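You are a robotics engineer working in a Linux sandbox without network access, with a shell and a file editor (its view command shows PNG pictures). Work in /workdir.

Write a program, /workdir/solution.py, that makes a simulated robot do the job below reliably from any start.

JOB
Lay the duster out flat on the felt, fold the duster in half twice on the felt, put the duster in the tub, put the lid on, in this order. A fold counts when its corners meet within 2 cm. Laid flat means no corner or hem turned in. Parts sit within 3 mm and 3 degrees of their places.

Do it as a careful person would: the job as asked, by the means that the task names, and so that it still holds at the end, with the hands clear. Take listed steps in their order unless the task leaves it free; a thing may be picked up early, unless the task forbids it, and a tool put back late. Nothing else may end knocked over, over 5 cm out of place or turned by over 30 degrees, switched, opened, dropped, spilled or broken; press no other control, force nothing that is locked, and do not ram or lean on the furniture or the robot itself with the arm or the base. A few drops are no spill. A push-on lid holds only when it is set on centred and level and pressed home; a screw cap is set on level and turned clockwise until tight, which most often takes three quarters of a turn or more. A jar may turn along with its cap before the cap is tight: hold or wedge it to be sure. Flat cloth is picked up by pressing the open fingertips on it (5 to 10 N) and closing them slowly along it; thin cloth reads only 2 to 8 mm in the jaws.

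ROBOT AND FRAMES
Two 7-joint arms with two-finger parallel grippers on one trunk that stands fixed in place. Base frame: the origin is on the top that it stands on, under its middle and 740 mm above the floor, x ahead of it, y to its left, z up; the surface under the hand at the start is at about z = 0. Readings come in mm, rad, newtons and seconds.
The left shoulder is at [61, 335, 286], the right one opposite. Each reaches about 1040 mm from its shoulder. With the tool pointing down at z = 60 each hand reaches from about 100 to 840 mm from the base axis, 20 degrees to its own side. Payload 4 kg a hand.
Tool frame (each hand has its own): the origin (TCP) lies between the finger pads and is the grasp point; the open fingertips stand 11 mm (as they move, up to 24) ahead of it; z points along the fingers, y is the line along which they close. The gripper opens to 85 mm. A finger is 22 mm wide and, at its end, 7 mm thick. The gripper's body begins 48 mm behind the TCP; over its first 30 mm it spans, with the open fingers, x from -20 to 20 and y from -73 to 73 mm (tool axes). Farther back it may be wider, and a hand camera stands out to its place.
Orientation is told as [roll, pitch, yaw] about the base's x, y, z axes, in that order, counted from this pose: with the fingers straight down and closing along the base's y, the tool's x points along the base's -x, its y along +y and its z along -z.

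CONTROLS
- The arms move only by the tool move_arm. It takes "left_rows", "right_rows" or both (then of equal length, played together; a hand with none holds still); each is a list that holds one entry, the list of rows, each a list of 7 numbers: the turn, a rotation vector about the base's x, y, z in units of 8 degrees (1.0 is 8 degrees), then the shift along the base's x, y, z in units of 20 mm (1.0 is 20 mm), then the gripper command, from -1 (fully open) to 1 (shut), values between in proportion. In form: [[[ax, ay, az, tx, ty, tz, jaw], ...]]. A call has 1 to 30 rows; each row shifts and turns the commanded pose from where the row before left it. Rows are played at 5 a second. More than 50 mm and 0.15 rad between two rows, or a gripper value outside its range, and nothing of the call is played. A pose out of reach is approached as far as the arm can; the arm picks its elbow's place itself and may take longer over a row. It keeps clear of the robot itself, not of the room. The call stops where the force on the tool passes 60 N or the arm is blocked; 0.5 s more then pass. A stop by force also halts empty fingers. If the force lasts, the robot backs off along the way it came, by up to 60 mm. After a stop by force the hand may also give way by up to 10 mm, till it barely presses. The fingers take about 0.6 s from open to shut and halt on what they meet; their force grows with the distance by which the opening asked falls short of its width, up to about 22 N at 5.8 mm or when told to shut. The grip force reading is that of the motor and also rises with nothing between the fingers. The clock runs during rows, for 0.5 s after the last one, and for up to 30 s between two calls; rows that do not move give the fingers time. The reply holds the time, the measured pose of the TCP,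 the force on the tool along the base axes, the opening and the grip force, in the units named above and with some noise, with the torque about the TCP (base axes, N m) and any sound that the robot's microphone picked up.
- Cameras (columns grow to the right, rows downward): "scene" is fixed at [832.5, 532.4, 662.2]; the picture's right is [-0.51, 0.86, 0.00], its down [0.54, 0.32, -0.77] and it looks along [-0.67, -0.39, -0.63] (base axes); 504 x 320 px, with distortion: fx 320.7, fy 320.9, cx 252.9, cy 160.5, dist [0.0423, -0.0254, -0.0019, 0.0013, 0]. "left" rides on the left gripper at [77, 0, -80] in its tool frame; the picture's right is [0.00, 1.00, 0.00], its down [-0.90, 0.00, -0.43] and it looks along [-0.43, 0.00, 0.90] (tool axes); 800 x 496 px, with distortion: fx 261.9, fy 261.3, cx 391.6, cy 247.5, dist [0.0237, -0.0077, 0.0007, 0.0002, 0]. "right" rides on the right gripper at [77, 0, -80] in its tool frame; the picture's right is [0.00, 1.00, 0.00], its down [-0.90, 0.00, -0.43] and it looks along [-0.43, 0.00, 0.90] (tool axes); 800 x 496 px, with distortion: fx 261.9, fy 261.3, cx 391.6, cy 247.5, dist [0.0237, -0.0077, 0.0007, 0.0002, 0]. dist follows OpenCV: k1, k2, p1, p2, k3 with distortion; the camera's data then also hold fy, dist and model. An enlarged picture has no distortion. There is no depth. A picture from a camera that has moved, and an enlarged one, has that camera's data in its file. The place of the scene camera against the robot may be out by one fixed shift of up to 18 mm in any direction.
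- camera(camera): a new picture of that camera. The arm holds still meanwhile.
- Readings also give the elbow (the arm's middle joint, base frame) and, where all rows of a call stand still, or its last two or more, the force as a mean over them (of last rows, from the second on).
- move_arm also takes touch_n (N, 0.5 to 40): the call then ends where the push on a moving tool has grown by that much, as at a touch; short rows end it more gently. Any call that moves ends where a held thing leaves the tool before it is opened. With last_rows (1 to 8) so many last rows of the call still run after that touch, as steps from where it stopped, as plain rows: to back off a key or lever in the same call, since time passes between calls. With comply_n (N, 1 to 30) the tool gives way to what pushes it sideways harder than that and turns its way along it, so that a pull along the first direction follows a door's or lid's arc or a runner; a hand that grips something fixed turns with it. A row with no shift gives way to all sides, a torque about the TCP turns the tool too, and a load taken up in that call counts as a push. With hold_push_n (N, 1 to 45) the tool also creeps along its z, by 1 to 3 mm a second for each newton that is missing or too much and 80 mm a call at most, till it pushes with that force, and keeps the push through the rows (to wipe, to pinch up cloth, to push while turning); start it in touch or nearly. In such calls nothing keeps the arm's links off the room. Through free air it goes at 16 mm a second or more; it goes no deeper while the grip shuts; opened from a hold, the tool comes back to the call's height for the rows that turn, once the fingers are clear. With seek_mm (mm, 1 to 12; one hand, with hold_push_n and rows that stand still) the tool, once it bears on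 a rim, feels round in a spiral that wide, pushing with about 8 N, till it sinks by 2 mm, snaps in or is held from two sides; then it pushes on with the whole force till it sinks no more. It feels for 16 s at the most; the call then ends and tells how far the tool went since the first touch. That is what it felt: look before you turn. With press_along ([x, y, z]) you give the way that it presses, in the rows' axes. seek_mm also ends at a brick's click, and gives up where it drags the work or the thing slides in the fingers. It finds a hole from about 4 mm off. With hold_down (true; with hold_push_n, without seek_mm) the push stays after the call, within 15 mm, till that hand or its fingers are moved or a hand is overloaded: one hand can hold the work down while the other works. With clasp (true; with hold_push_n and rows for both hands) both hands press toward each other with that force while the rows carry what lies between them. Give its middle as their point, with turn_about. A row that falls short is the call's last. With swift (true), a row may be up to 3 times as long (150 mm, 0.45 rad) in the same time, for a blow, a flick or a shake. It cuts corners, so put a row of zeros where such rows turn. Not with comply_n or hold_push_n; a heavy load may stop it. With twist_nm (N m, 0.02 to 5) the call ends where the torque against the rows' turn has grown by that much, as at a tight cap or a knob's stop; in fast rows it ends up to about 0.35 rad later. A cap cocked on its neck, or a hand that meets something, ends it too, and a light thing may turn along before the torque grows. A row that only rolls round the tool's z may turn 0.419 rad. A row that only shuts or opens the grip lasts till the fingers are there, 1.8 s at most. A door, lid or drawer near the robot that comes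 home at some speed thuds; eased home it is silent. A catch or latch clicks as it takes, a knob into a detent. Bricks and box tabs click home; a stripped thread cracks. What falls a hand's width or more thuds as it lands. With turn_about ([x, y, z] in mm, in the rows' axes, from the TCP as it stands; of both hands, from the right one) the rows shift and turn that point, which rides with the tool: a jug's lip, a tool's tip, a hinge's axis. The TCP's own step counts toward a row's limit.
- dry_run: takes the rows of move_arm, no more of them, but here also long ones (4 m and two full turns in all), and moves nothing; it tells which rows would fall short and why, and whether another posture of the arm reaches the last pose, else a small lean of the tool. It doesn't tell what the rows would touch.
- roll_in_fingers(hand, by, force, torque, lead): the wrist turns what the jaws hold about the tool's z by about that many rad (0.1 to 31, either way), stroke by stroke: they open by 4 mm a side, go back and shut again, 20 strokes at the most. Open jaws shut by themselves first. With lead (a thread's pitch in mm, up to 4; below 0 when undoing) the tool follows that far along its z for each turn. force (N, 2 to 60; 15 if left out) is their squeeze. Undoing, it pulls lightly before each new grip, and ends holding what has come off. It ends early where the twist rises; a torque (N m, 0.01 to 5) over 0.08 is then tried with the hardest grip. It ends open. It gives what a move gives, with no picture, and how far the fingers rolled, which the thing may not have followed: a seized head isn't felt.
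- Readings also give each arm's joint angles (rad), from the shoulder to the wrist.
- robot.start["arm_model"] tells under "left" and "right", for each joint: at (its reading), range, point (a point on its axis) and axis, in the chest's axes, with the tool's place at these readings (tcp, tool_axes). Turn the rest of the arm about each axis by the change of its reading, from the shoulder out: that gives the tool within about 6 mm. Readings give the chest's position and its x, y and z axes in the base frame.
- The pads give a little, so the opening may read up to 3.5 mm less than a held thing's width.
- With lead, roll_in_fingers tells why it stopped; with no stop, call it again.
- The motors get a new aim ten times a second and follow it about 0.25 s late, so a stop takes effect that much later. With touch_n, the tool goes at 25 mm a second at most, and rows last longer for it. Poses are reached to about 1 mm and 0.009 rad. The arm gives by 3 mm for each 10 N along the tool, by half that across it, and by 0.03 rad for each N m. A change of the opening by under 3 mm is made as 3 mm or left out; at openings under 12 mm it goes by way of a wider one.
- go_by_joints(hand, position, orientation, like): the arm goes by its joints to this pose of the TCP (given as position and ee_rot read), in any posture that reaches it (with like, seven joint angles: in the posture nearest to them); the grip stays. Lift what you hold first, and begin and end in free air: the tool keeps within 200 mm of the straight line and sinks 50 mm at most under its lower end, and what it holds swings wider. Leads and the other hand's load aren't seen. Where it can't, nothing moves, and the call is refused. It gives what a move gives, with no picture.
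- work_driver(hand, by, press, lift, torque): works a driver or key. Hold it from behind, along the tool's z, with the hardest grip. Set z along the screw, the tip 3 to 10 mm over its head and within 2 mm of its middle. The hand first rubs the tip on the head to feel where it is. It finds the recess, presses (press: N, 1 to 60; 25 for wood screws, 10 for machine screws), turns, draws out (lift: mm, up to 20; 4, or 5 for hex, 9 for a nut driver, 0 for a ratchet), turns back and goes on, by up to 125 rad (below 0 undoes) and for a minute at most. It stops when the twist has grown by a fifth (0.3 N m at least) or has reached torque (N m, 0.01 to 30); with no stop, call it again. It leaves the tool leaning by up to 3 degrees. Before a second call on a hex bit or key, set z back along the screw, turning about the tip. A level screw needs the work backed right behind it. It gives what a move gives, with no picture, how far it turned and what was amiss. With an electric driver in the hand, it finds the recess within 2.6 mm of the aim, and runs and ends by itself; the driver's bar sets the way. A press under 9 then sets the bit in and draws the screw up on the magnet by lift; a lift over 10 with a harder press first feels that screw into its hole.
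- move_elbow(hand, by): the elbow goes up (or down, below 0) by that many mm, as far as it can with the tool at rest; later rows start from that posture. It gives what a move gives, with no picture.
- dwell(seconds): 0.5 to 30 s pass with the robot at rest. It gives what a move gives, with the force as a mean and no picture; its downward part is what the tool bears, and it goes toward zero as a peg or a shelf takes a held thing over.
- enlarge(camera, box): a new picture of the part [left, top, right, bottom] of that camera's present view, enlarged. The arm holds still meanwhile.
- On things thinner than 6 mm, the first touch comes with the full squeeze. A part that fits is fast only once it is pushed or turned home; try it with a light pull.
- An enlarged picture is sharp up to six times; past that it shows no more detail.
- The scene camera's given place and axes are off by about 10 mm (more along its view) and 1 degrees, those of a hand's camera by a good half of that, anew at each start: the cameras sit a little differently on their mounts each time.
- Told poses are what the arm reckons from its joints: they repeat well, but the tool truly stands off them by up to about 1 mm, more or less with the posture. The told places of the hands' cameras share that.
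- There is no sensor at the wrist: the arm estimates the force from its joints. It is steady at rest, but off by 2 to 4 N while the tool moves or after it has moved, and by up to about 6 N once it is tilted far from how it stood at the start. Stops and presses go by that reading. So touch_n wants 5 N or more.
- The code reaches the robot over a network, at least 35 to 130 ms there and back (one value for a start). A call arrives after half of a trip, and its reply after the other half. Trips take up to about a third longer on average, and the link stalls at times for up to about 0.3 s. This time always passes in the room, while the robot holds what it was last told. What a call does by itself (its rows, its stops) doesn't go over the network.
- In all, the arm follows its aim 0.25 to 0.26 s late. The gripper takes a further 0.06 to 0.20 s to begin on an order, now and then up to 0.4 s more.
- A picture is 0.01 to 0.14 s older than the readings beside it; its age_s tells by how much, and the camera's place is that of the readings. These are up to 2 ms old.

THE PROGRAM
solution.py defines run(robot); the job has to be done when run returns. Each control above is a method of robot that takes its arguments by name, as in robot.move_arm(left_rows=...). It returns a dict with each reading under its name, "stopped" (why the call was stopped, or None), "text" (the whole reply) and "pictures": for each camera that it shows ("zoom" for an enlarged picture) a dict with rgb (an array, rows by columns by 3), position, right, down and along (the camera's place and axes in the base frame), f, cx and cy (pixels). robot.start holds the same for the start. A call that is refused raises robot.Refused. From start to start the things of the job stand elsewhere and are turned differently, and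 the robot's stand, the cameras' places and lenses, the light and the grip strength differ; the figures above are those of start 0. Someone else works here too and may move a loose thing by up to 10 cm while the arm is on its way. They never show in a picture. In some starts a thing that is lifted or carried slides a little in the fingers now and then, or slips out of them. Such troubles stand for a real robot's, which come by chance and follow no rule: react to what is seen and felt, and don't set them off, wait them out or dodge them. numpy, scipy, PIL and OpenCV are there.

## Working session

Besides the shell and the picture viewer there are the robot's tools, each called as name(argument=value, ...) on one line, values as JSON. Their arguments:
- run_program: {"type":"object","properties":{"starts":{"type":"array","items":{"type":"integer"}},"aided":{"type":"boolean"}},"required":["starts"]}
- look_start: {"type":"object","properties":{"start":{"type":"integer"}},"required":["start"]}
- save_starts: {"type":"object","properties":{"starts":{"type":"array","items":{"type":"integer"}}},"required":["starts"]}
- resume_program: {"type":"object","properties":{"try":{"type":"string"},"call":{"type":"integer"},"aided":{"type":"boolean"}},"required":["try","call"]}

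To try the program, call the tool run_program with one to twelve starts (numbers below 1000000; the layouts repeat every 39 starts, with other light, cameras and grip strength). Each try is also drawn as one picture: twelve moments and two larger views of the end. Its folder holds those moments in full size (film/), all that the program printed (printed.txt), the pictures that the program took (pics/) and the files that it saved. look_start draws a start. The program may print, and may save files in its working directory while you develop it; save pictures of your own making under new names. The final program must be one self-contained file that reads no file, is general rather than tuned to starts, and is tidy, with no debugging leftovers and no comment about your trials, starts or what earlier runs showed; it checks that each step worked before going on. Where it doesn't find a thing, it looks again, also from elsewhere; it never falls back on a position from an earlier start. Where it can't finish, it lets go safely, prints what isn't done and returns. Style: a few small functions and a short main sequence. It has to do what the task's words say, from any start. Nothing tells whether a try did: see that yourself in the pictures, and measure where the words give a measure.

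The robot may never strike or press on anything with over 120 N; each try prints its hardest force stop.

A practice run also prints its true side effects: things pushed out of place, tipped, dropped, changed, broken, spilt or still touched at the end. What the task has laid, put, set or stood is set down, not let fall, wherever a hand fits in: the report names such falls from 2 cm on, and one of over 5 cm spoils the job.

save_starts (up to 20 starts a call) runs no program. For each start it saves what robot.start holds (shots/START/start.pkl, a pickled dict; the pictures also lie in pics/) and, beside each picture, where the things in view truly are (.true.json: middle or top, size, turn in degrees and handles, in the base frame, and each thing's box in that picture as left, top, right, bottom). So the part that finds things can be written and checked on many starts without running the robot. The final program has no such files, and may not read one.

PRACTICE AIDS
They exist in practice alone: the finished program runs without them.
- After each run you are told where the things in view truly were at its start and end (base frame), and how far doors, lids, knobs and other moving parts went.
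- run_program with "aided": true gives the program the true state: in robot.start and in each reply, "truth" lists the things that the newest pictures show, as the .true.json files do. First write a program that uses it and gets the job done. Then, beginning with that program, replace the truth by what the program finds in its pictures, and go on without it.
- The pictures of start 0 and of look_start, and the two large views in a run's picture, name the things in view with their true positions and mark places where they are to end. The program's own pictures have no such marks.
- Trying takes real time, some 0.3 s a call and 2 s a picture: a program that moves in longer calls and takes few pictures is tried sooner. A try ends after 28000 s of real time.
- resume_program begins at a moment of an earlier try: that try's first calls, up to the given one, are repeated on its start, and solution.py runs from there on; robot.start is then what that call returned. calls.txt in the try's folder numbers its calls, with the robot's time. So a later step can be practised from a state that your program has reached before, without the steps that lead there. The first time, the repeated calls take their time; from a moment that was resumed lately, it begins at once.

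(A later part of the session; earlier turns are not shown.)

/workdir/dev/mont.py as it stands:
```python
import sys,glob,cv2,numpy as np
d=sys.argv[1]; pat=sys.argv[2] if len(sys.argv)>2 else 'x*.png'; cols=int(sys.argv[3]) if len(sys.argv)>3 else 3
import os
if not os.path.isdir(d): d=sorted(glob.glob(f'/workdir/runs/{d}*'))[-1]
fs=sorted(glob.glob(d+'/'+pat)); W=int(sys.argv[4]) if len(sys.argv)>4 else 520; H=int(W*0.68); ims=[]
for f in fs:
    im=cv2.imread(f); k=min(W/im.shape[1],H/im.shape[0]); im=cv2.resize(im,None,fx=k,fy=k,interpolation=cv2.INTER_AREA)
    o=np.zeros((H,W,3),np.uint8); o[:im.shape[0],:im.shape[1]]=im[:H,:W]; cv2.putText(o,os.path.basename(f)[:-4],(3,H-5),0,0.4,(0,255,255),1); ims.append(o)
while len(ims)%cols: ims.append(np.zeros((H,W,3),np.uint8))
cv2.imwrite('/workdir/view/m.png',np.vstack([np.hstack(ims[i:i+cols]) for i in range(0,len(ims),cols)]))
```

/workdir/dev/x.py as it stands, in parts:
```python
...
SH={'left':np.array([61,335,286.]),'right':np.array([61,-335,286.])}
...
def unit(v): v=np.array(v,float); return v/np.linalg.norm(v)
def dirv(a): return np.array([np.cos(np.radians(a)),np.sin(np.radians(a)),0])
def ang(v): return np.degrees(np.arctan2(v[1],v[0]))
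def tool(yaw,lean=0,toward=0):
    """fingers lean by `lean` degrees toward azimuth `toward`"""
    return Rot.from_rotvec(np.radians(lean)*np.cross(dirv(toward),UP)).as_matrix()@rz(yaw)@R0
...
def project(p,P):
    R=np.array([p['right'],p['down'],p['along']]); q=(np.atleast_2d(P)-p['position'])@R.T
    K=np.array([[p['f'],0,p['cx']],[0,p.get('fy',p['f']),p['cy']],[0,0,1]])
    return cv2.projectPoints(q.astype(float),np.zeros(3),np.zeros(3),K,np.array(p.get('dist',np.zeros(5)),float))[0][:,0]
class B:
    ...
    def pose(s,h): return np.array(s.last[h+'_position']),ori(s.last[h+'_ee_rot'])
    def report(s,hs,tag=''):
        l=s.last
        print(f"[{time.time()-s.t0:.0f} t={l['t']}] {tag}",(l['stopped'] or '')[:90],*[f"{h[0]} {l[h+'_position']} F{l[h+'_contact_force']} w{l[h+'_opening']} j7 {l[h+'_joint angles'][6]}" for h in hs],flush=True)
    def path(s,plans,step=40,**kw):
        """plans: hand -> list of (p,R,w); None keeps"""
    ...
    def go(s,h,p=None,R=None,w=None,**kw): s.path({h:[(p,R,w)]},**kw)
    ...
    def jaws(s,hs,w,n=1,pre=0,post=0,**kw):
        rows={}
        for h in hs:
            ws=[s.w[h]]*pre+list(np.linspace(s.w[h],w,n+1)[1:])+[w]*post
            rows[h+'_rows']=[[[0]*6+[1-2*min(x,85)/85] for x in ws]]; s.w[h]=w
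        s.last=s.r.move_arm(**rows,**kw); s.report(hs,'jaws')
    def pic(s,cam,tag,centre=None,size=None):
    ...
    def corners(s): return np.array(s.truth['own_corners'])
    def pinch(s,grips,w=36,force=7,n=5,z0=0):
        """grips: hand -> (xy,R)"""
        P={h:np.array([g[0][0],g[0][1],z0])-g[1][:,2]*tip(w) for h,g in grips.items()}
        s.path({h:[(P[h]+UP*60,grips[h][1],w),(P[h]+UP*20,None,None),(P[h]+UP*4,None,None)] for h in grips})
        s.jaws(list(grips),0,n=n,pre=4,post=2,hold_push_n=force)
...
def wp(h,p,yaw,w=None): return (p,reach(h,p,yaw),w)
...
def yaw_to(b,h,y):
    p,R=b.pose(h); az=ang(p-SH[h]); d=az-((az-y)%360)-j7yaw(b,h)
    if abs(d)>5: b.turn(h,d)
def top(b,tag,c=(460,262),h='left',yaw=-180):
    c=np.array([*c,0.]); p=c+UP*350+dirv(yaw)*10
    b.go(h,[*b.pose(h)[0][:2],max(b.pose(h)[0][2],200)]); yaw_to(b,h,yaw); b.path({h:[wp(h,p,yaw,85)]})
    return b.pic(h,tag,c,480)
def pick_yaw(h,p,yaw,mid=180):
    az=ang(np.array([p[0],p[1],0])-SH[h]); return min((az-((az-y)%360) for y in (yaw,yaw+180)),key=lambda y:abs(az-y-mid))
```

resume_program(try="008_start2", call=66, aided=true)

```text
start 2: the program ran to its end; ended at 135 s after 19 calls; force stops 0; side effects: none; picture: runs/009_start2/film.png
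truly, at the start (base frame, mm): duster middle [199.0, 77.0, 17.0], its own corners [[311.0, 62.0, 5.0], [261.0, -10.0, 6.0], [125.0, 131.0, 1.0], [252.0, 153.0, 4.0]], 29% lying open; felt top [474.0, 276.0, 0.0], turned 45.0 degrees; duster tub top [768.0, 477.0, 4.0], turned 46.0 degrees; tub middle [768.0, 477.0, 25.0], turned 46.0 degrees; tub lid middle [545.0, 630.0, 17.0], turned -54.0 degrees
truly, at the end (base frame, mm): duster middle [444.0, 250.0, 5.0], its own corners [[455.0, 452.0, 1.0], [630.0, 221.0, 1.0], [434.0, 102.0, 1.0], [264.0, 245.0, 1.0]], 84% lying open; felt top [474.0, 276.0, 0.0], turned 45.0 degrees; duster tub top [768.0, 477.0, 4.0], turned 46.0 degrees; tub middle [768.0, 477.0, 25.0], turned 46.0 degrees; tub lid middle [545.0, 630.0, 17.0], turned -54.0 degrees
[6 t=114.6]   l [429.5, 285.4, 379.3] F[0.6, -1.6, -1.8] w2.0 j7 -0.855 r [431.5, 74.3, 379.4] F[-0.9, 2.8, 0.2] w2.0 j7 -1.576
hang corners [[453.0, 325.0, 110.0], [414.0, 55.0, 124.0], [428.0, 77.0, 364.0], [437.0, 294.0, 369.0]] open 0.15 top 381.0 sides [273.2 241.4 217.2 261.3]
[13 t=116.2]  stopped in row 3 (left hand): the force on the tool changed by as much as was asked; the c l [430.0, 286.2, 379.5] F[1.5, -4.1, 0.7] w2.0 j7 -0.846 r [431.2, 72.4, 379.8] F[-0.3, 2.8, 0.4] w2.0 j7 -1.581
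213.80357808044278
hang corners [[467.0, 323.0, 109.0], [420.0, 52.0, 124.0], [428.0, 75.0, 364.0], [437.0, 294.0, 368.0]] open 0.15 top 381.0 sides [275.5 241.2 219.2 262.3]
l corners [[468.0, 322.0, 109.0], [421.0, 53.0, 123.0], [428.0, 75.0, 364.0], [437.0, 294.0, 368.0]] open 0.16 top 381.0 sides [273.4 242.1 219.2 262.3]
r corners [[463.0, 323.0, 109.0], [418.0, 52.0, 124.0], [428.0, 75.0, 364.0], [437.0, 294.0, 368.0]] open 0.15 top 381.0 sides [275.1 241.3 219.2 261.9]
[29 t=120.0]   l [481.7, 429.4, 260.2] F[2.8, 0.5, 0.8] w2.0 j7 -1.145 r [626.5, 283.3, 260.3] F[0.3, 0.1, 1.6] w2.0 j7 -0.85
lay corners [[498.0, 486.0, 1.0], [680.0, 286.0, 14.0], [630.0, 290.0, 244.0], [481.0, 440.0, 250.0]] open 0.16 top 263.0 sides [270.7 235.4 211.5 253.8]
[41 t=123.2]   l [294.2, 241.2, 31.9] F[3.2, -0.7, 1.4] w2.0 j7 -1.491 r [437.8, 96.8, 32.6] F[-1.0, 0.4, 1.1] w2.0 j7 -0.887
lay corners [[455.0, 452.0, 1.0], [630.0, 221.0, 1.0], [434.0, 97.0, 16.0], [292.0, 252.0, 22.0]] open 0.82 top 34.0 sides [289.8 232.4 210.3 258.9]
[48 t=125.0] jaws  l [294.2, 241.2, 32.0] F[2.7, -0.5, 1.3] w49.5 j7 -1.489 r [438.0, 97.0, 32.2] F[-0.5, -0.2, 1.1] w49.9 j7 -0.887
[52 t=126.5]   l [294.4, 241.0, 182.3] F[0.1, -0.8, 0.5] w49.5 j7 -1.819 r [437.8, 97.0, 182.0] F[-0.4, 0.2, 1.1] w49.9 j7 -0.876
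[55 t=129.1]   r [331.2, -99.0, 249.5] F[0.2, 0.6, 0.2] w49.9 j7 -0.721
[56 t=129.9]   l [294.6, 241.5, 200.3] F[0.0, -1.5, 0.1] w49.5 j7 -1.848
[60 t=133.0]   l [294.7, 240.4, 199.8] F[-0.2, 0.5, 0.9] w49.5 j7 -0.627
[62 t=134.9]   l [450.0, 262.5, 350.2] F[0.3, -1.2, 0.9] w85.1 j7 -0.033
top corners [[455.0, 452.0, 1.0], [630.0, 221.0, 1.0], [434.0, 102.0, 1.0], [264.0, 245.0, 1.0]] open 0.84 top 39.0 sides [289.8 229.3 222.1 281.7]
```

```bash
cd /workdir; python3 dev/mont.py 009 'x*.png' 4 480; tail -3 runs/009*/calls.txt; head -6 runs/009*/printed.txt | cut -c1-260
```

```text
83 134.9 s move_arm
84 135.0 s camera
85 135.2 s enlarge
[6 t=114.6]   l [429.5, 285.4, 379.3] F[0.6, -1.6, -1.8] w2.0 j7 -0.855 r [431.5, 74.3, 379.4] F[-0.9, 2.8, 0.2] w2.0 j7 -1.576
hang corners [[453.0, 325.0, 110.0], [414.0, 55.0, 124.0], [428.0, 77.0, 364.0], [437.0, 294.0, 369.0]] open 0.15 top 381.0 sides [273.2 241.4 217.2 261.3]
[13 t=116.2]  stopped in row 3 (left hand): the force on the tool changed by as much as was asked; the c l [430.0, 286.2, 379.5] F[1.5, -4.1, 0.7] w2.0 j7 -0.846 r [431.2, 72.4, 379.8] F[-0.3, 2.8, 0.4] w2.0 j7 -1.581
213.80357808044278
hang corners [[467.0, 323.0, 109.0], [420.0, 52.0, 124.0], [428.0, 75.0, 364.0], [437.0, 294.0, 368.0]] open 0.15 top 381.0 sides [275.5 241.2 219.2 262.3]
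l corners [[468.0, 322.0, 109.0], [421.0, 53.0, 123.0], [428.0, 75.0, 364.0], [437.0, 294.0, 368.0]] open 0.16 top 381.0 sides [273.4 242.1 219.2 262.3]
```

View /workdir/view/m.png

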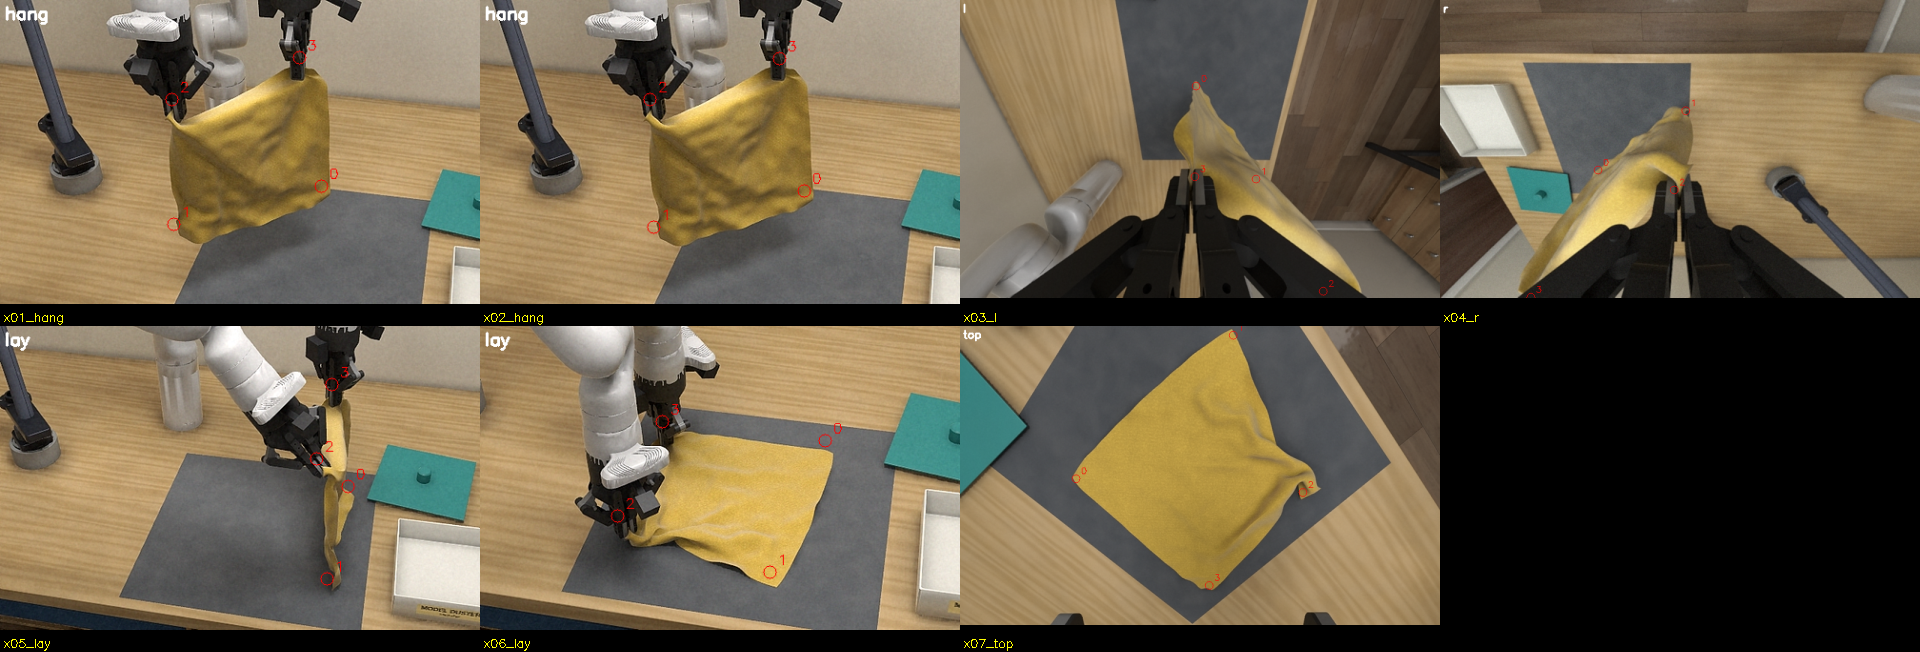

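```bash
cd /workdir; cat > solution.py <<'E'
import sys; sys.path.insert(0,'/workdir/dev')
from x import *
def run(robot):
    b=B(robot)
    b.pic('scene','s')
    C=b.corners()
    e=unit((C[0]-C[1])*[1,1,0]); d=np.cross(UP,e); print(ang(e),ang(d))   # d: inward
    pl=C[0]-e*10+d*10; pr=C[1]+e*10+d*11
    yl=pick_yaw('left',pl,ang(d)+90); yr=pick_yaw('right',pr,ang(e)+90); print(yl,yr)
    b.go('left',[*pl[:2],200]); yaw_to(b,'left',yl)
    yaw_to(b,'right',yr); Rr=tool(yr,16,ang(-d)); b.go('right',[*pr[:2],150],Rr)
    b.pinch({'left':(pl,tool(yl)),'right':(pr,Rr)},w=40,n=2)
    b.pic('scene','pinch',[540,330,30],400)
    W=np.linalg.norm(pl-pr)-18; m=(pl+pr)/2
    # lift, turn by -82 so that the left hand is the far one, lay toward the wall
    u=dirv(45); v=dirv(135); c=np.array([455,257,0.]); turn=45-ang(e)
    def both(p,a,W=W): return wp('left',p+dirv(ang(e)+a)*W/2,yl+a),wp('right',p-dirv(ang(e)+a)*W/2,yr+a)
    def play(L,**kw): b.path({'left':[l for l,r in L],'right':[r for l,r in L]},**kw)
    play([both(m+UP*80+d*10,0),both(m+UP*250+d*100,0),both(c+UP*350,0),both(c+UP*350,turn/2),both(c+v*170+UP*350,turn)])
    b.pic('scene','hang',c+UP*200,560)
    play([both(c+v*170+UP*310,turn),both(c+v*140+UP*260,turn),both(c+v*20+UP*140,turn),both(c-v*95+UP*55,turn),both(c-v*135+UP*30,turn)])
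    b.pic('scene','lay',c+UP*20,450)
    b.jaws(['left','right'],40,post=1)
    b.path({h:[(b.pose(h)[0]+UP*150,None,None)] for h in SH})
    b.go('right',[330,-100,250])
    top(b,'top')
E
```

```text
(no output)
```

resume_program(try="009_start2", call=83, aided=true)

```text
start 2: the program ran to its end; ended at 176 s after 21 calls; force stops 0; side effects: none; picture: runs/010_start2/film.png
truly, at the start (base frame, mm): duster middle [199.0, 77.0, 17.0], its own corners [[311.0, 62.0, 5.0], [261.0, -10.0, 6.0], [125.0, 131.0, 1.0], [252.0, 153.0, 4.0]], 29% lying open; felt top [474.0, 276.0, 0.0], turned 45.0 degrees; duster tub top [768.0, 477.0, 4.0], turned 46.0 degrees; tub middle [768.0, 477.0, 25.0], turned 46.0 degrees; tub lid middle [545.0, 630.0, 17.0], turned -54.0 degrees
truly, at the end (base frame, mm): duster middle [456.0, 245.0, 2.0], its own corners [[649.0, 249.0, 1.0], [458.0, 55.0, 1.0], [250.0, 246.0, 1.0], [456.0, 433.0, 1.0]], 96% lying open; felt top [474.0, 276.0, 0.0], turned 45.0 degrees; duster tub top [768.0, 477.0, 4.0], turned 46.0 degrees; tub middle [768.0, 477.0, 25.0], turned 46.0 degrees; tub lid middle [545.0, 630.0, 17.0], turned -54.0 degrees
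s corners [[455.0, 452.0, 1.0], [630.0, 221.0, 1.0], [434.0, 102.0, 1.0], [264.0, 245.0, 1.0]] open 0.84 top 39.0 sides [289.8 229.3 222.1 281.7]
127.14668669802178 -142.8533133019782
-232.8533133019782 -142.85331330197823
[2 t=137.0]   l [452.4, 438.2, 199.6] F[1.1, -1.9, 1.4] w85.1 j7 0.553
[3 t=138.4]   l [452.8, 437.8, 200.0] F[0.7, 0.6, 1.4] w85.1 j7 1.148
[4 t=139.6]   r [330.7, -99.3, 249.6] F[-0.7, 0.3, 1.3] w49.9 j7 -0.201
[7 t=143.4]   r [616.0, 221.4, 151.5] F[-0.8, 0.3, 1.7] w49.9 j7 -0.243
[9 t=145.1]   l [452.6, 438.3, 26.1] F[-1.0, 0.4, 0.9] w40.5 j7 1.114 r [610.1, 219.0, 25.7] F[1.0, 0.5, 5.2] w40.0 j7 -0.33
[28 t=152.6] jaws  l [454.1, 437.0, 25.4] F[-0.5, -0.8, 6.9] w2.4 j7 1.117 r [609.1, 223.0, 27.1] F[-1.2, 1.6, 7.5] w2.4 j7 -0.319
pinch corners [[451.0, 442.0, 1.0], [623.0, 233.0, 1.0], [429.0, 103.0, 1.0], [269.0, 266.0, 1.0]] open 0.81 top 39.0 sides [270.7 233.5 228.4 253.2]
[48 t=158.9]   l [422.8, 465.7, 346.1] F[0.3, -1.9, 0.2] w2.0 j7 2.674 r [247.6, 283.8, 344.7] F[1.1, 1.2, 1.7] w2.4 j7 -2.114
hang corners [[426.0, 468.0, 322.0], [255.0, 283.0, 314.0], [222.0, 271.0, 77.0], [407.0, 453.0, 64.0]] open 0.15 top 334.0 sides [252.1 239.6 259.8 259.1]
[62 t=163.3]   l [639.1, 251.9, 30.5] F[0.9, 0.9, 0.2] w2.4 j7 2.098 r [460.6, 74.6, 30.0] F[-0.7, -0.5, 0.5] w2.4 j7 -1.716
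lay corners [[642.0, 254.0, 7.0], [465.0, 68.0, 0.0], [250.0, 246.0, 1.0], [456.0, 433.0, 1.0]] open 0.94 top 18.0 sides [256.9 279.1 278.2 258.2]
[66 t=165.7] jaws  l [639.2, 251.9, 30.6] F[0.8, 0.8, 0.2] w40.5 j7 2.098 r [460.1, 73.9, 29.9] F[-0.5, -0.5, 0.3] w40.5 j7 -1.716
[67 t=167.2]   l [638.6, 252.0, 180.7] F[-2.0, 0.0, 0.6] w40.0 j7 2.135 r [459.7, 73.4, 179.7] F[-1.0, 0.0, -0.1] w40.5 j7 -1.676
[69 t=169.8]   r [331.0, -99.3, 249.8] F[-1.4, -0.2, 0.9] w40.5 j7 -1.55
[70 t=170.6]   l [639.1, 251.8, 199.9] F[-0.5, -0.8, 0.8] w40.0 j7 2.138
[72 t=173.3]   l [639.1, 251.0, 199.9] F[-1.1, 0.0, 1.2] w40.0 j7 0.386
[74 t=175.5]   l [450.0, 262.7, 349.6] F[1.4, -1.0, 1.1] w85.1 j7 0.396
top corners [[649.0, 249.0, 1.0], [458.0, 55.0, 1.0], [250.0, 246.0, 1.0], [456.0, 433.0, 1.0]] open 0.96 top 14.0 sides [272.2 282.4 278.2 266.7]
```

```bash
cd /workdir; python3 dev/mont.py 010 'x*.png' 3 560; tail -3 runs/010*/calls.txt; head -3 runs/010*/printed.txt | cut -c1-260
```

```text
102 175.5 s move_arm
103 175.7 s camera
104 175.8 s enlarge
s corners [[455.0, 452.0, 1.0], [630.0, 221.0, 1.0], [434.0, 102.0, 1.0], [264.0, 245.0, 1.0]] open 0.84 top 39.0 sides [289.8 229.3 222.1 281.7]
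127.14668669802178 -142.8533133019782
-232.8533133019782 -142.85331330197823
```

View /workdir/view/m.png

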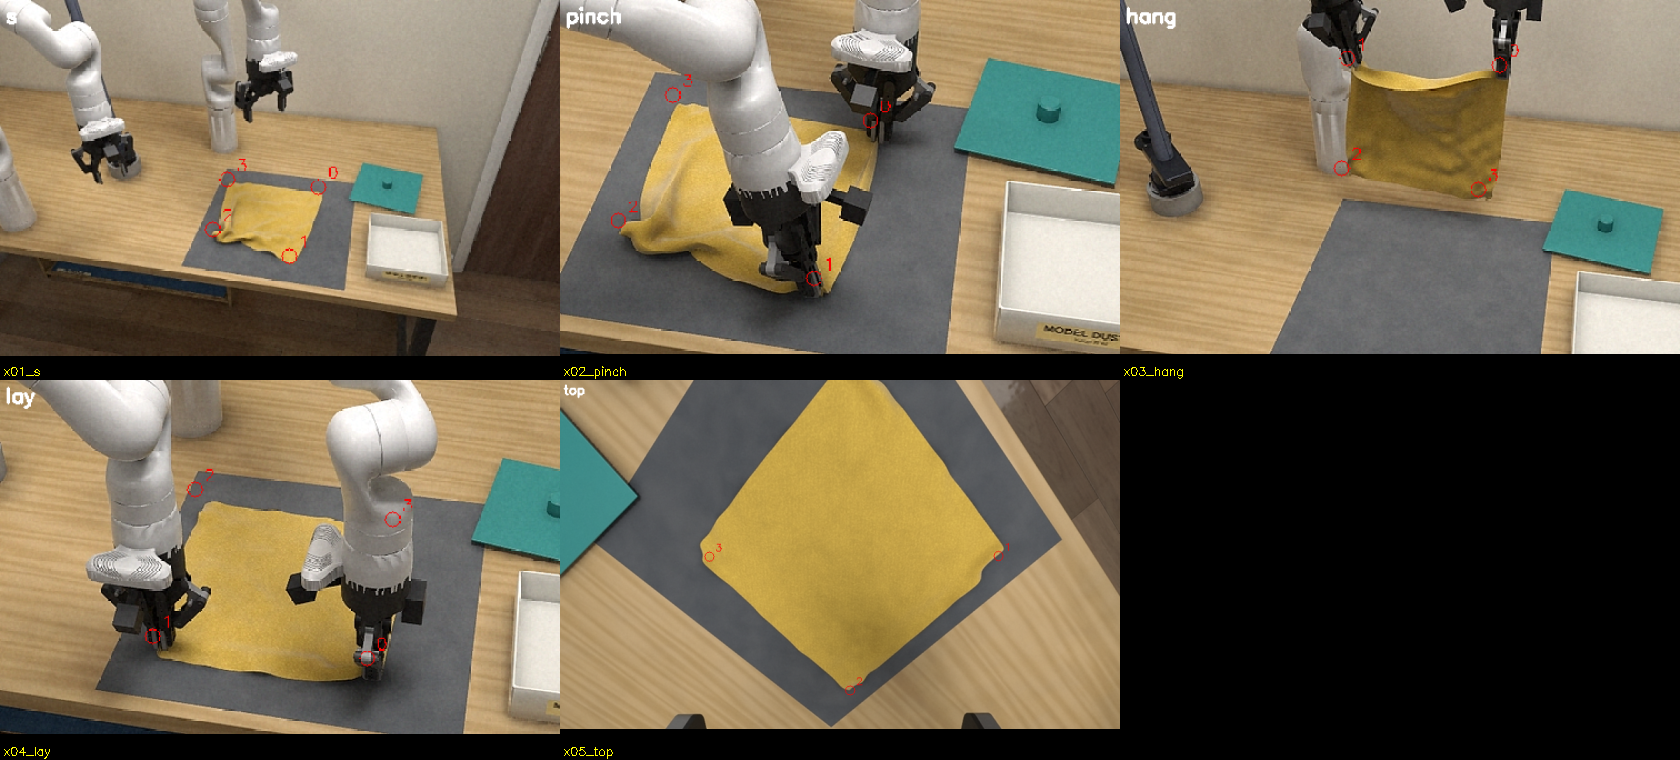

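```bash
cd /workdir; cat > dev/rect.py <<'E'
import sys,pickle,glob,json; sys.path.insert(0,'/workdir/dev')
from x import *
def load(png):
    p=json.load(open(png[:-4]+'.json')); p={k:(np.array(v) if isinstance(v,list) else v) for k,v in p.items()}
    p['rgb']=cv2.imread(png)[...,::-1].copy(); return p
def rect(p,c,half,res,z=0):
    n=int(2*half/res); g=(np.arange(n)-n/2+.5)*res
    X,Y=np.meshgrid(c[0]+g,c[1]-g); P=np.stack([X,Y,X*0+z],-1).reshape(-1,3)
    u=project(p,P).reshape(n,n,2).astype(np.float32)
    return cv2.remap(p['rgb'],u[...,0],u[...,1],cv2.INTER_LINEAR)
E
ls runs/010*/pics | tail -4; python3 - <<'E'
import sys; sys.path.insert(0,'/workdir/dev')
from rect import *
f=sorted(glob.glob('runs/010*/pics/*left.png'))[-1]; p=load(f)
c=(456,245); im=rect(p,c,240,0.5)
m=(im[...,0].astype(int)-im[...,2]>80)&(im[...,2]<90)
n,l,st,_=cv2.connectedComponentsWithStats(m.astype(np.uint8)); k=1+st[1:,4].argmax(); print(np.sqrt(st[k,4]*.25), np.sqrt(st[k,4]*.25/.96))
for C in [[649.0, 249.0], [458.0, 55.0], [250.0, 246.0], [456.0, 433.0]]:
    cv2.circle(im,(int((C[0]-c[0])*2+480),int(480-(C[1]-c[1])*2)),4,(255,0,0),1)
cv2.imwrite('view/a.png',im[...,::-1])
E
```

```text
137_left.json
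137_left.png
138_zoom.json
138_zoom.png
292.1720383609629 298.19683795551333
```

View /workdir/view/a.png

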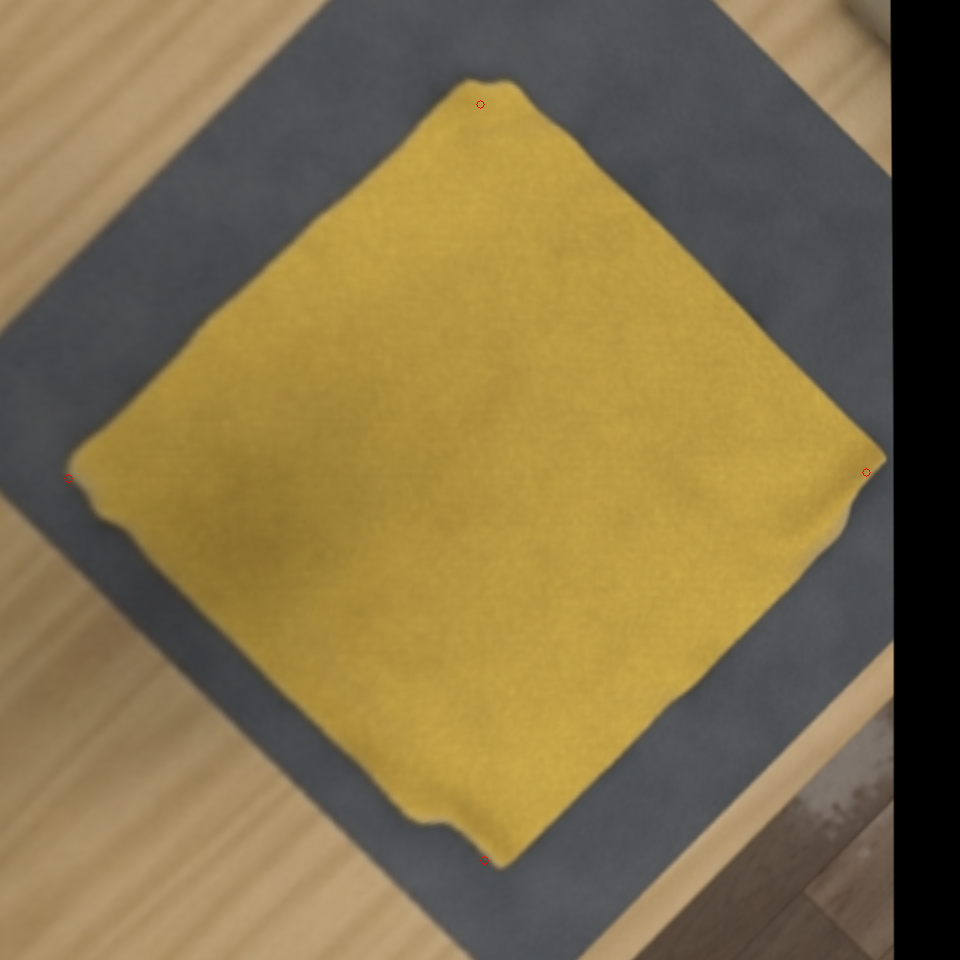

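```bash
cd /workdir; cat > solution.py <<'E'
import sys; sys.path.insert(0,'/workdir/dev')
from x import *
def wipe(b,moves,force=5,n=6):
    """moves: hand -> (from, to, R)"""
    P={h:np.array([m[0][0],m[0][1],0])-m[2][:,2]*24.3 for h,m in moves.items()}
    b.path({h:[(P[h]+UP*50,moves[h][2],0),(P[h]+UP*18,None,None),(P[h]+UP*3,None,None)] for h in moves})
    rows={h+'_rows':[[[0]*6+[1]]*3+[[0,0,0,*((m[1]-m[0])[:2]/20/n),0,1]]*n] for h,m in moves.items()}
    b.last=b.r.move_arm(**rows,hold_push_n=force); b.report(list(moves),'wipe')
    b.path({h:[(b.pose(h)[0]+UP*80,None,None)] for h in moves})
def run(robot):
    b=B(robot)
    b.pic('scene','s'); C=b.corners()
    for i in (0,1,2,3): b.pic('scene','c%d'%i,C[i]+[25,-25,0],160)
    robot.dwell(seconds=5); b.pic('scene','s'); C=b.corners(); c=C.mean(0)
    D=[unit((p-c)*[1,1,0]) for p in C]
    # left on 0, right on 2, pulling against each other
    yl=pick_yaw('left',C[0],ang(D[0])+90); yr=pick_yaw('right',C[2],ang(D[2])+90)
    b.go('left',[*C[0][:2],200]); yaw_to(b,'left',yl); yaw_to(b,'right',yr); b.go('right',[*C[2][:2],200])
    wipe(b,{'left':(C[0]-D[0]*50,C[0]+D[0]*15,tool(yl)),'right':(C[2]-D[2]*50,C[2]+D[2]*15,tool(yr))})
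    b.pic('scene','wiped',c+[25,-25,0],450); C=b.corners()
    yl=pick_yaw('left',C[3],ang(D[3])+90); yr=pick_yaw('right',C[1],ang(D[1])+90)
    b.go('right',[*C[1][:2],120],tool(yr)); b.go('left',[*C[3][:2],120],tool(yl))
    wipe(b,{'left':(C[3]-D[3]*40,C[3]+D[3]*35,tool(yl)),'right':(C[1]-D[1]*55,C[1]+D[1]*20,tool(yr))})
    b.pic('scene','wiped',c+[25,-25,0],450); C=b.corners()
    b.go('right',[330,-100,250])
    top(b,'top',c=(470,250))
E
```

```text
(no output)
```

resume_program(try="010_start2", call=102, aided=true)

```text
start 2: the program ran to its end; ended at 218 s after 27 calls; force stops 0; side effects: none; picture: runs/011_start2/film.png
truly, at the start (base frame, mm): duster middle [199.0, 77.0, 17.0], its own corners [[311.0, 62.0, 5.0], [261.0, -10.0, 6.0], [125.0, 131.0, 1.0], [252.0, 153.0, 4.0]], 29% lying open; felt top [474.0, 276.0, 0.0], turned 45.0 degrees; duster tub top [768.0, 477.0, 4.0], turned 46.0 degrees; tub middle [768.0, 477.0, 25.0], turned 46.0 degrees; tub lid middle [545.0, 630.0, 17.0], turned -54.0 degrees
truly, at the end (base frame, mm): duster middle [380.0, -20.0, 13.0], its own corners [[507.0, 95.0, 4.0], [346.0, -120.0, 1.0], [328.0, -59.0, 1.0], [295.0, 57.0, 1.0]], 36% lying open; felt top [474.0, 276.0, 0.0], turned 45.0 degrees; duster tub top [768.0, 477.0, 4.0], turned 46.0 degrees; tub middle [768.0, 477.0, 25.0], turned 46.0 degrees; tub lid middle [545.0, 630.0, 17.0], turned -54.0 degrees
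.0, 1.0]] open 0.96 top 14.0 sides [272.2 282.4 278.2 266.7]
c1 corners [[649.0, 249.0, 1.0], [458.0, 55.0, 1.0], [250.0, 246.0, 1.0], [456.0, 433.0, 1.0]] open 0.96 top 14.0 sides [272.2 282.4 278.2 266.7]
c2 corners [[649.0, 249.0, 1.0], [458.0, 55.0, 1.0], [250.0, 246.0, 1.0], [456.0, 433.0, 1.0]] open 0.96 top 14.0 sides [272.2 282.4 278.2 266.7]
c3 corners [[649.0, 249.0, 1.0], [458.0, 55.0, 1.0], [250.0, 246.0, 1.0], [456.0, 433.0, 1.0]] open 0.96 top 14.0 sides [272.2 282.4 278.2 266.7]
s corners [[649.0, 249.0, 1.0], [458.0, 55.0, 1.0], [250.0, 246.0, 1.0], [456.0, 433.0, 1.0]] open 0.96 top 14.0 sides [272.2 282.4 278.2 266.7]
[10 t=185.2]   l [649.0, 248.8, 201.8] F[1.4, -0.6, -0.1] w85.1 j7 0.363
[11 t=187.8]   l [648.8, 248.2, 200.4] F[0.9, 0.5, -0.1] w85.1 j7 1.4
[13 t=190.3]   r [331.5, -100.1, 249.7] F[0.3, 0.1, 0.5] w40.5 j7 0.098
[17 t=193.5]   r [250.6, 242.2, 201.5] F[0.5, -0.1, 0.9] w40.5 j7 -0.143
[21 t=196.1]   l [599.3, 248.6, 27.1] F[0.0, -0.4, 0.0] w0.0 j7 1.379 r [298.2, 246.6, 27.3] F[-0.1, 1.5, 0.3] w0.0 j7 -0.134
[28 t=198.5] wipe  l [663.6, 249.0, 25.2] F[-1.6, -0.7, 4.2] w0.0 j7 1.4 r [234.7, 246.5, 24.3] F[0.9, 0.1, 2.4] w0.0 j7 -0.279
[31 t=200.0]   l [663.3, 249.9, 103.2] F[1.6, -1.0, 0.9] w0.0 j7 1.321 r [234.1, 246.3, 103.2] F[-0.4, 0.8, 0.7] w0.0 j7 -0.232
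wiped corners [[704.0, 239.0, 1.0], [476.0, 73.0, 1.0], [290.0, 247.0, 1.0], [484.0, 408.0, 1.0]] open 0.81 top 18.0 sides [282.  254.7 252.1 277.4]
[35 t=203.4]   r [475.8, 73.5, 119.8] F[0.2, 0.8, 0.3] w0.0 j7 -1.175
[38 t=206.5]   l [484.9, 407.9, 120.1] F[1.4, -1.0, 1.2] w0.0 j7 0.316
[41 t=207.9]   l [483.4, 368.3, 26.7] F[0.3, -0.7, 2.0] w0.0 j7 0.26 r [474.9, 127.9, 26.1] F[-1.5, 0.0, 0.7] w0.0 j7 -1.218
[47 t=210.4] wipe  l [485.1, 440.7, 25.2] F[0.4, -6.3, 6.5] w0.0 j7 0.405 r [477.3, 56.0, 25.4] F[-0.5, 3.7, 5.1] w0.0 j7 -1.211
[49 t=211.4]   l [483.8, 441.9, 102.6] F[1.5, -3.3, -0.7] w0.0 j7 0.377 r [477.1, 54.1, 102.9] F[0.3, 2.7, 0.1] w0.0 j7 -1.164
wiped corners [[629.0, 246.0, 1.0], [474.0, 36.0, 51.0], [363.0, 247.0, 1.0], [493.0, 460.0, 78.0]] open 0.63 top 91.0 sides [265.8 243.6 261.1 265. ]
[56 t=213.7]   r [329.7, -101.4, 248.6] F[-1.4, -0.1, 0.9] w0.0 j7 -1.037
[57 t=214.9]   l [484.7, 442.8, 200.3] F[0.9, 0.1, 0.2] w0.0 j7 0.344
[59 t=217.7]   l [460.6, 251.3, 349.6] F[-0.8, 0.3, 0.3] w85.1 j7 -0.182
top corners [[507.0, 95.0, 4.0], [346.0, -120.0, 1.0], [328.0, -59.0, 1.0], [295.0, 57.0, 1.0]] open 0.36 top 47.0 sides [268.6  63.6 120.6 215.4]
```

```bash
cd /workdir; python3 dev/mont.py 011 'x*.png' 3 560; tail -3 runs/011*/calls.txt; head -12 runs/011*/printed.txt | cut -c1-260
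```

```text
127 217.7 s move_arm
128 217.9 s camera
129 218.0 s enlarge
s corners [[649.0, 249.0, 1.0], [458.0, 55.0, 1.0], [250.0, 246.0, 1.0], [456.0, 433.0, 1.0]] open 0.96 top 14.0 sides [272.2 282.4 278.2 266.7]
c0 corners [[649.0, 249.0, 1.0], [458.0, 55.0, 1.0], [250.0, 246.0, 1.0], [456.0, 433.0, 1.0]] open 0.96 top 14.0 sides [272.2 282.4 278.2 266.7]
c1 corners [[649.0, 249.0, 1.0], [458.0, 55.0, 1.0], [250.0, 246.0, 1.0], [456.0, 433.0, 1.0]] open 0.96 top 14.0 sides [272.2 282.4 278.2 266.7]
c2 corners [[649.0, 249.0, 1.0], [458.0, 55.0, 1.0], [250.0, 246.0, 1.0], [456.0, 433.0, 1.0]] open 0.96 top 14.0 sides [272.2 282.4 278.2 266.7]
c3 corners [[649.0, 249.0, 1.0], [458.0, 55.0, 1.0], [250.0, 246.0, 1.0], [456.0, 433.0, 1.0]] open 0.96 top 14.0 sides [272.2 282.4 278.2 266.7]
s corners [[649.0, 249.0, 1.0], [458.0, 55.0, 1.0], [250.0, 246.0, 1.0], [456.0, 433.0, 1.0]] open 0.96 top 14.0 sides [272.2 282.4 278.2 266.7]
[10 t=185.2]   l [649.0, 248.8, 201.8] F[1.4, -0.6, -0.1] w85.1 j7 0.363
[11 t=187.8]   l [648.8, 248.2, 200.4] F[0.9, 0.5, -0.1] w85.1 j7 1.4
[13 t=190.3]   r [331.5, -100.1, 249.7] F[0.3, 0.1, 0.5] w40.5 j7 0.098
[17 t=193.5]   r [250.6, 242.2, 201.5] F[0.5, -0.1, 0.9] w40.5 j7 -0.143
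[21 t=196.1]   l [599.3, 248.6, 27.1] F[0.0, -0.4, 0.0] w0.0 j7 1.379 r [298.2, 246.6, 27.3] F[-0.1, 1.5, 0.3] w0.0 j7 -0.134
[28 t=198.5] wipe  l [663.6, 249.0, 25.2] F[-1.6, -0.7, 4.2] w0.0 j7 1.4 r [234.7, 246.5, 24.3] F[0.9, 0.1, 2.4] w0.0 j7 -0.279
```

View /workdir/view/m.png

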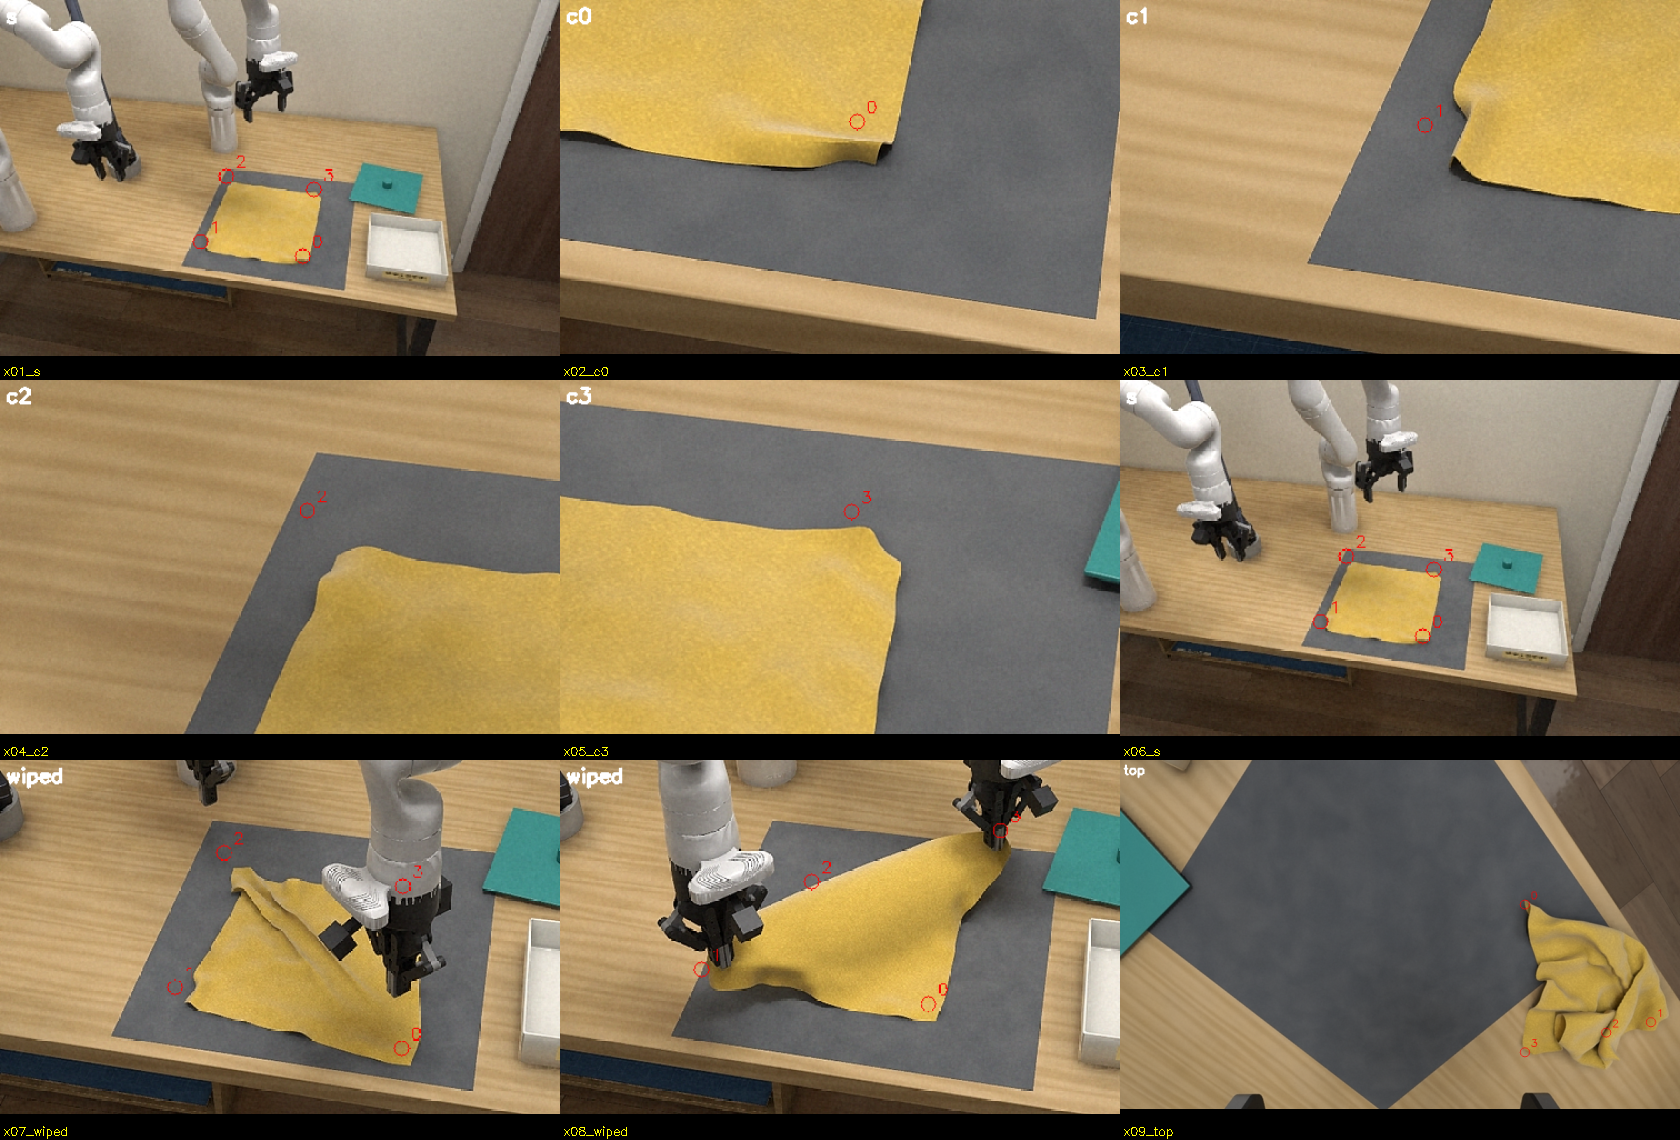

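```bash
cd /workdir; python3 - <<'E'
import cv2,numpy as np
a=cv2.imread('runs/010_start2/x03_hang.png'); b=cv2.imread('runs/009_start2/x07_top.png'); c=cv2.imread('runs/009_start2/x02_hang.png'); d=cv2.imread('runs/010_start2/x02_pinch.png')
def f(i): 
    k=600/i.shape[0]; i=cv2.resize(i,None,fx=k,fy=k); o=np.zeros((600,900,3),np.uint8); o[:,:min(900,i.shape[1])]=i[:600,:900]; return o
cv2.imwrite('view/a.png',np.vstack([np.hstack([f(c),f(b)]),np.hstack([f(d),f(a)])]))
E
```

```text
(no output)
```

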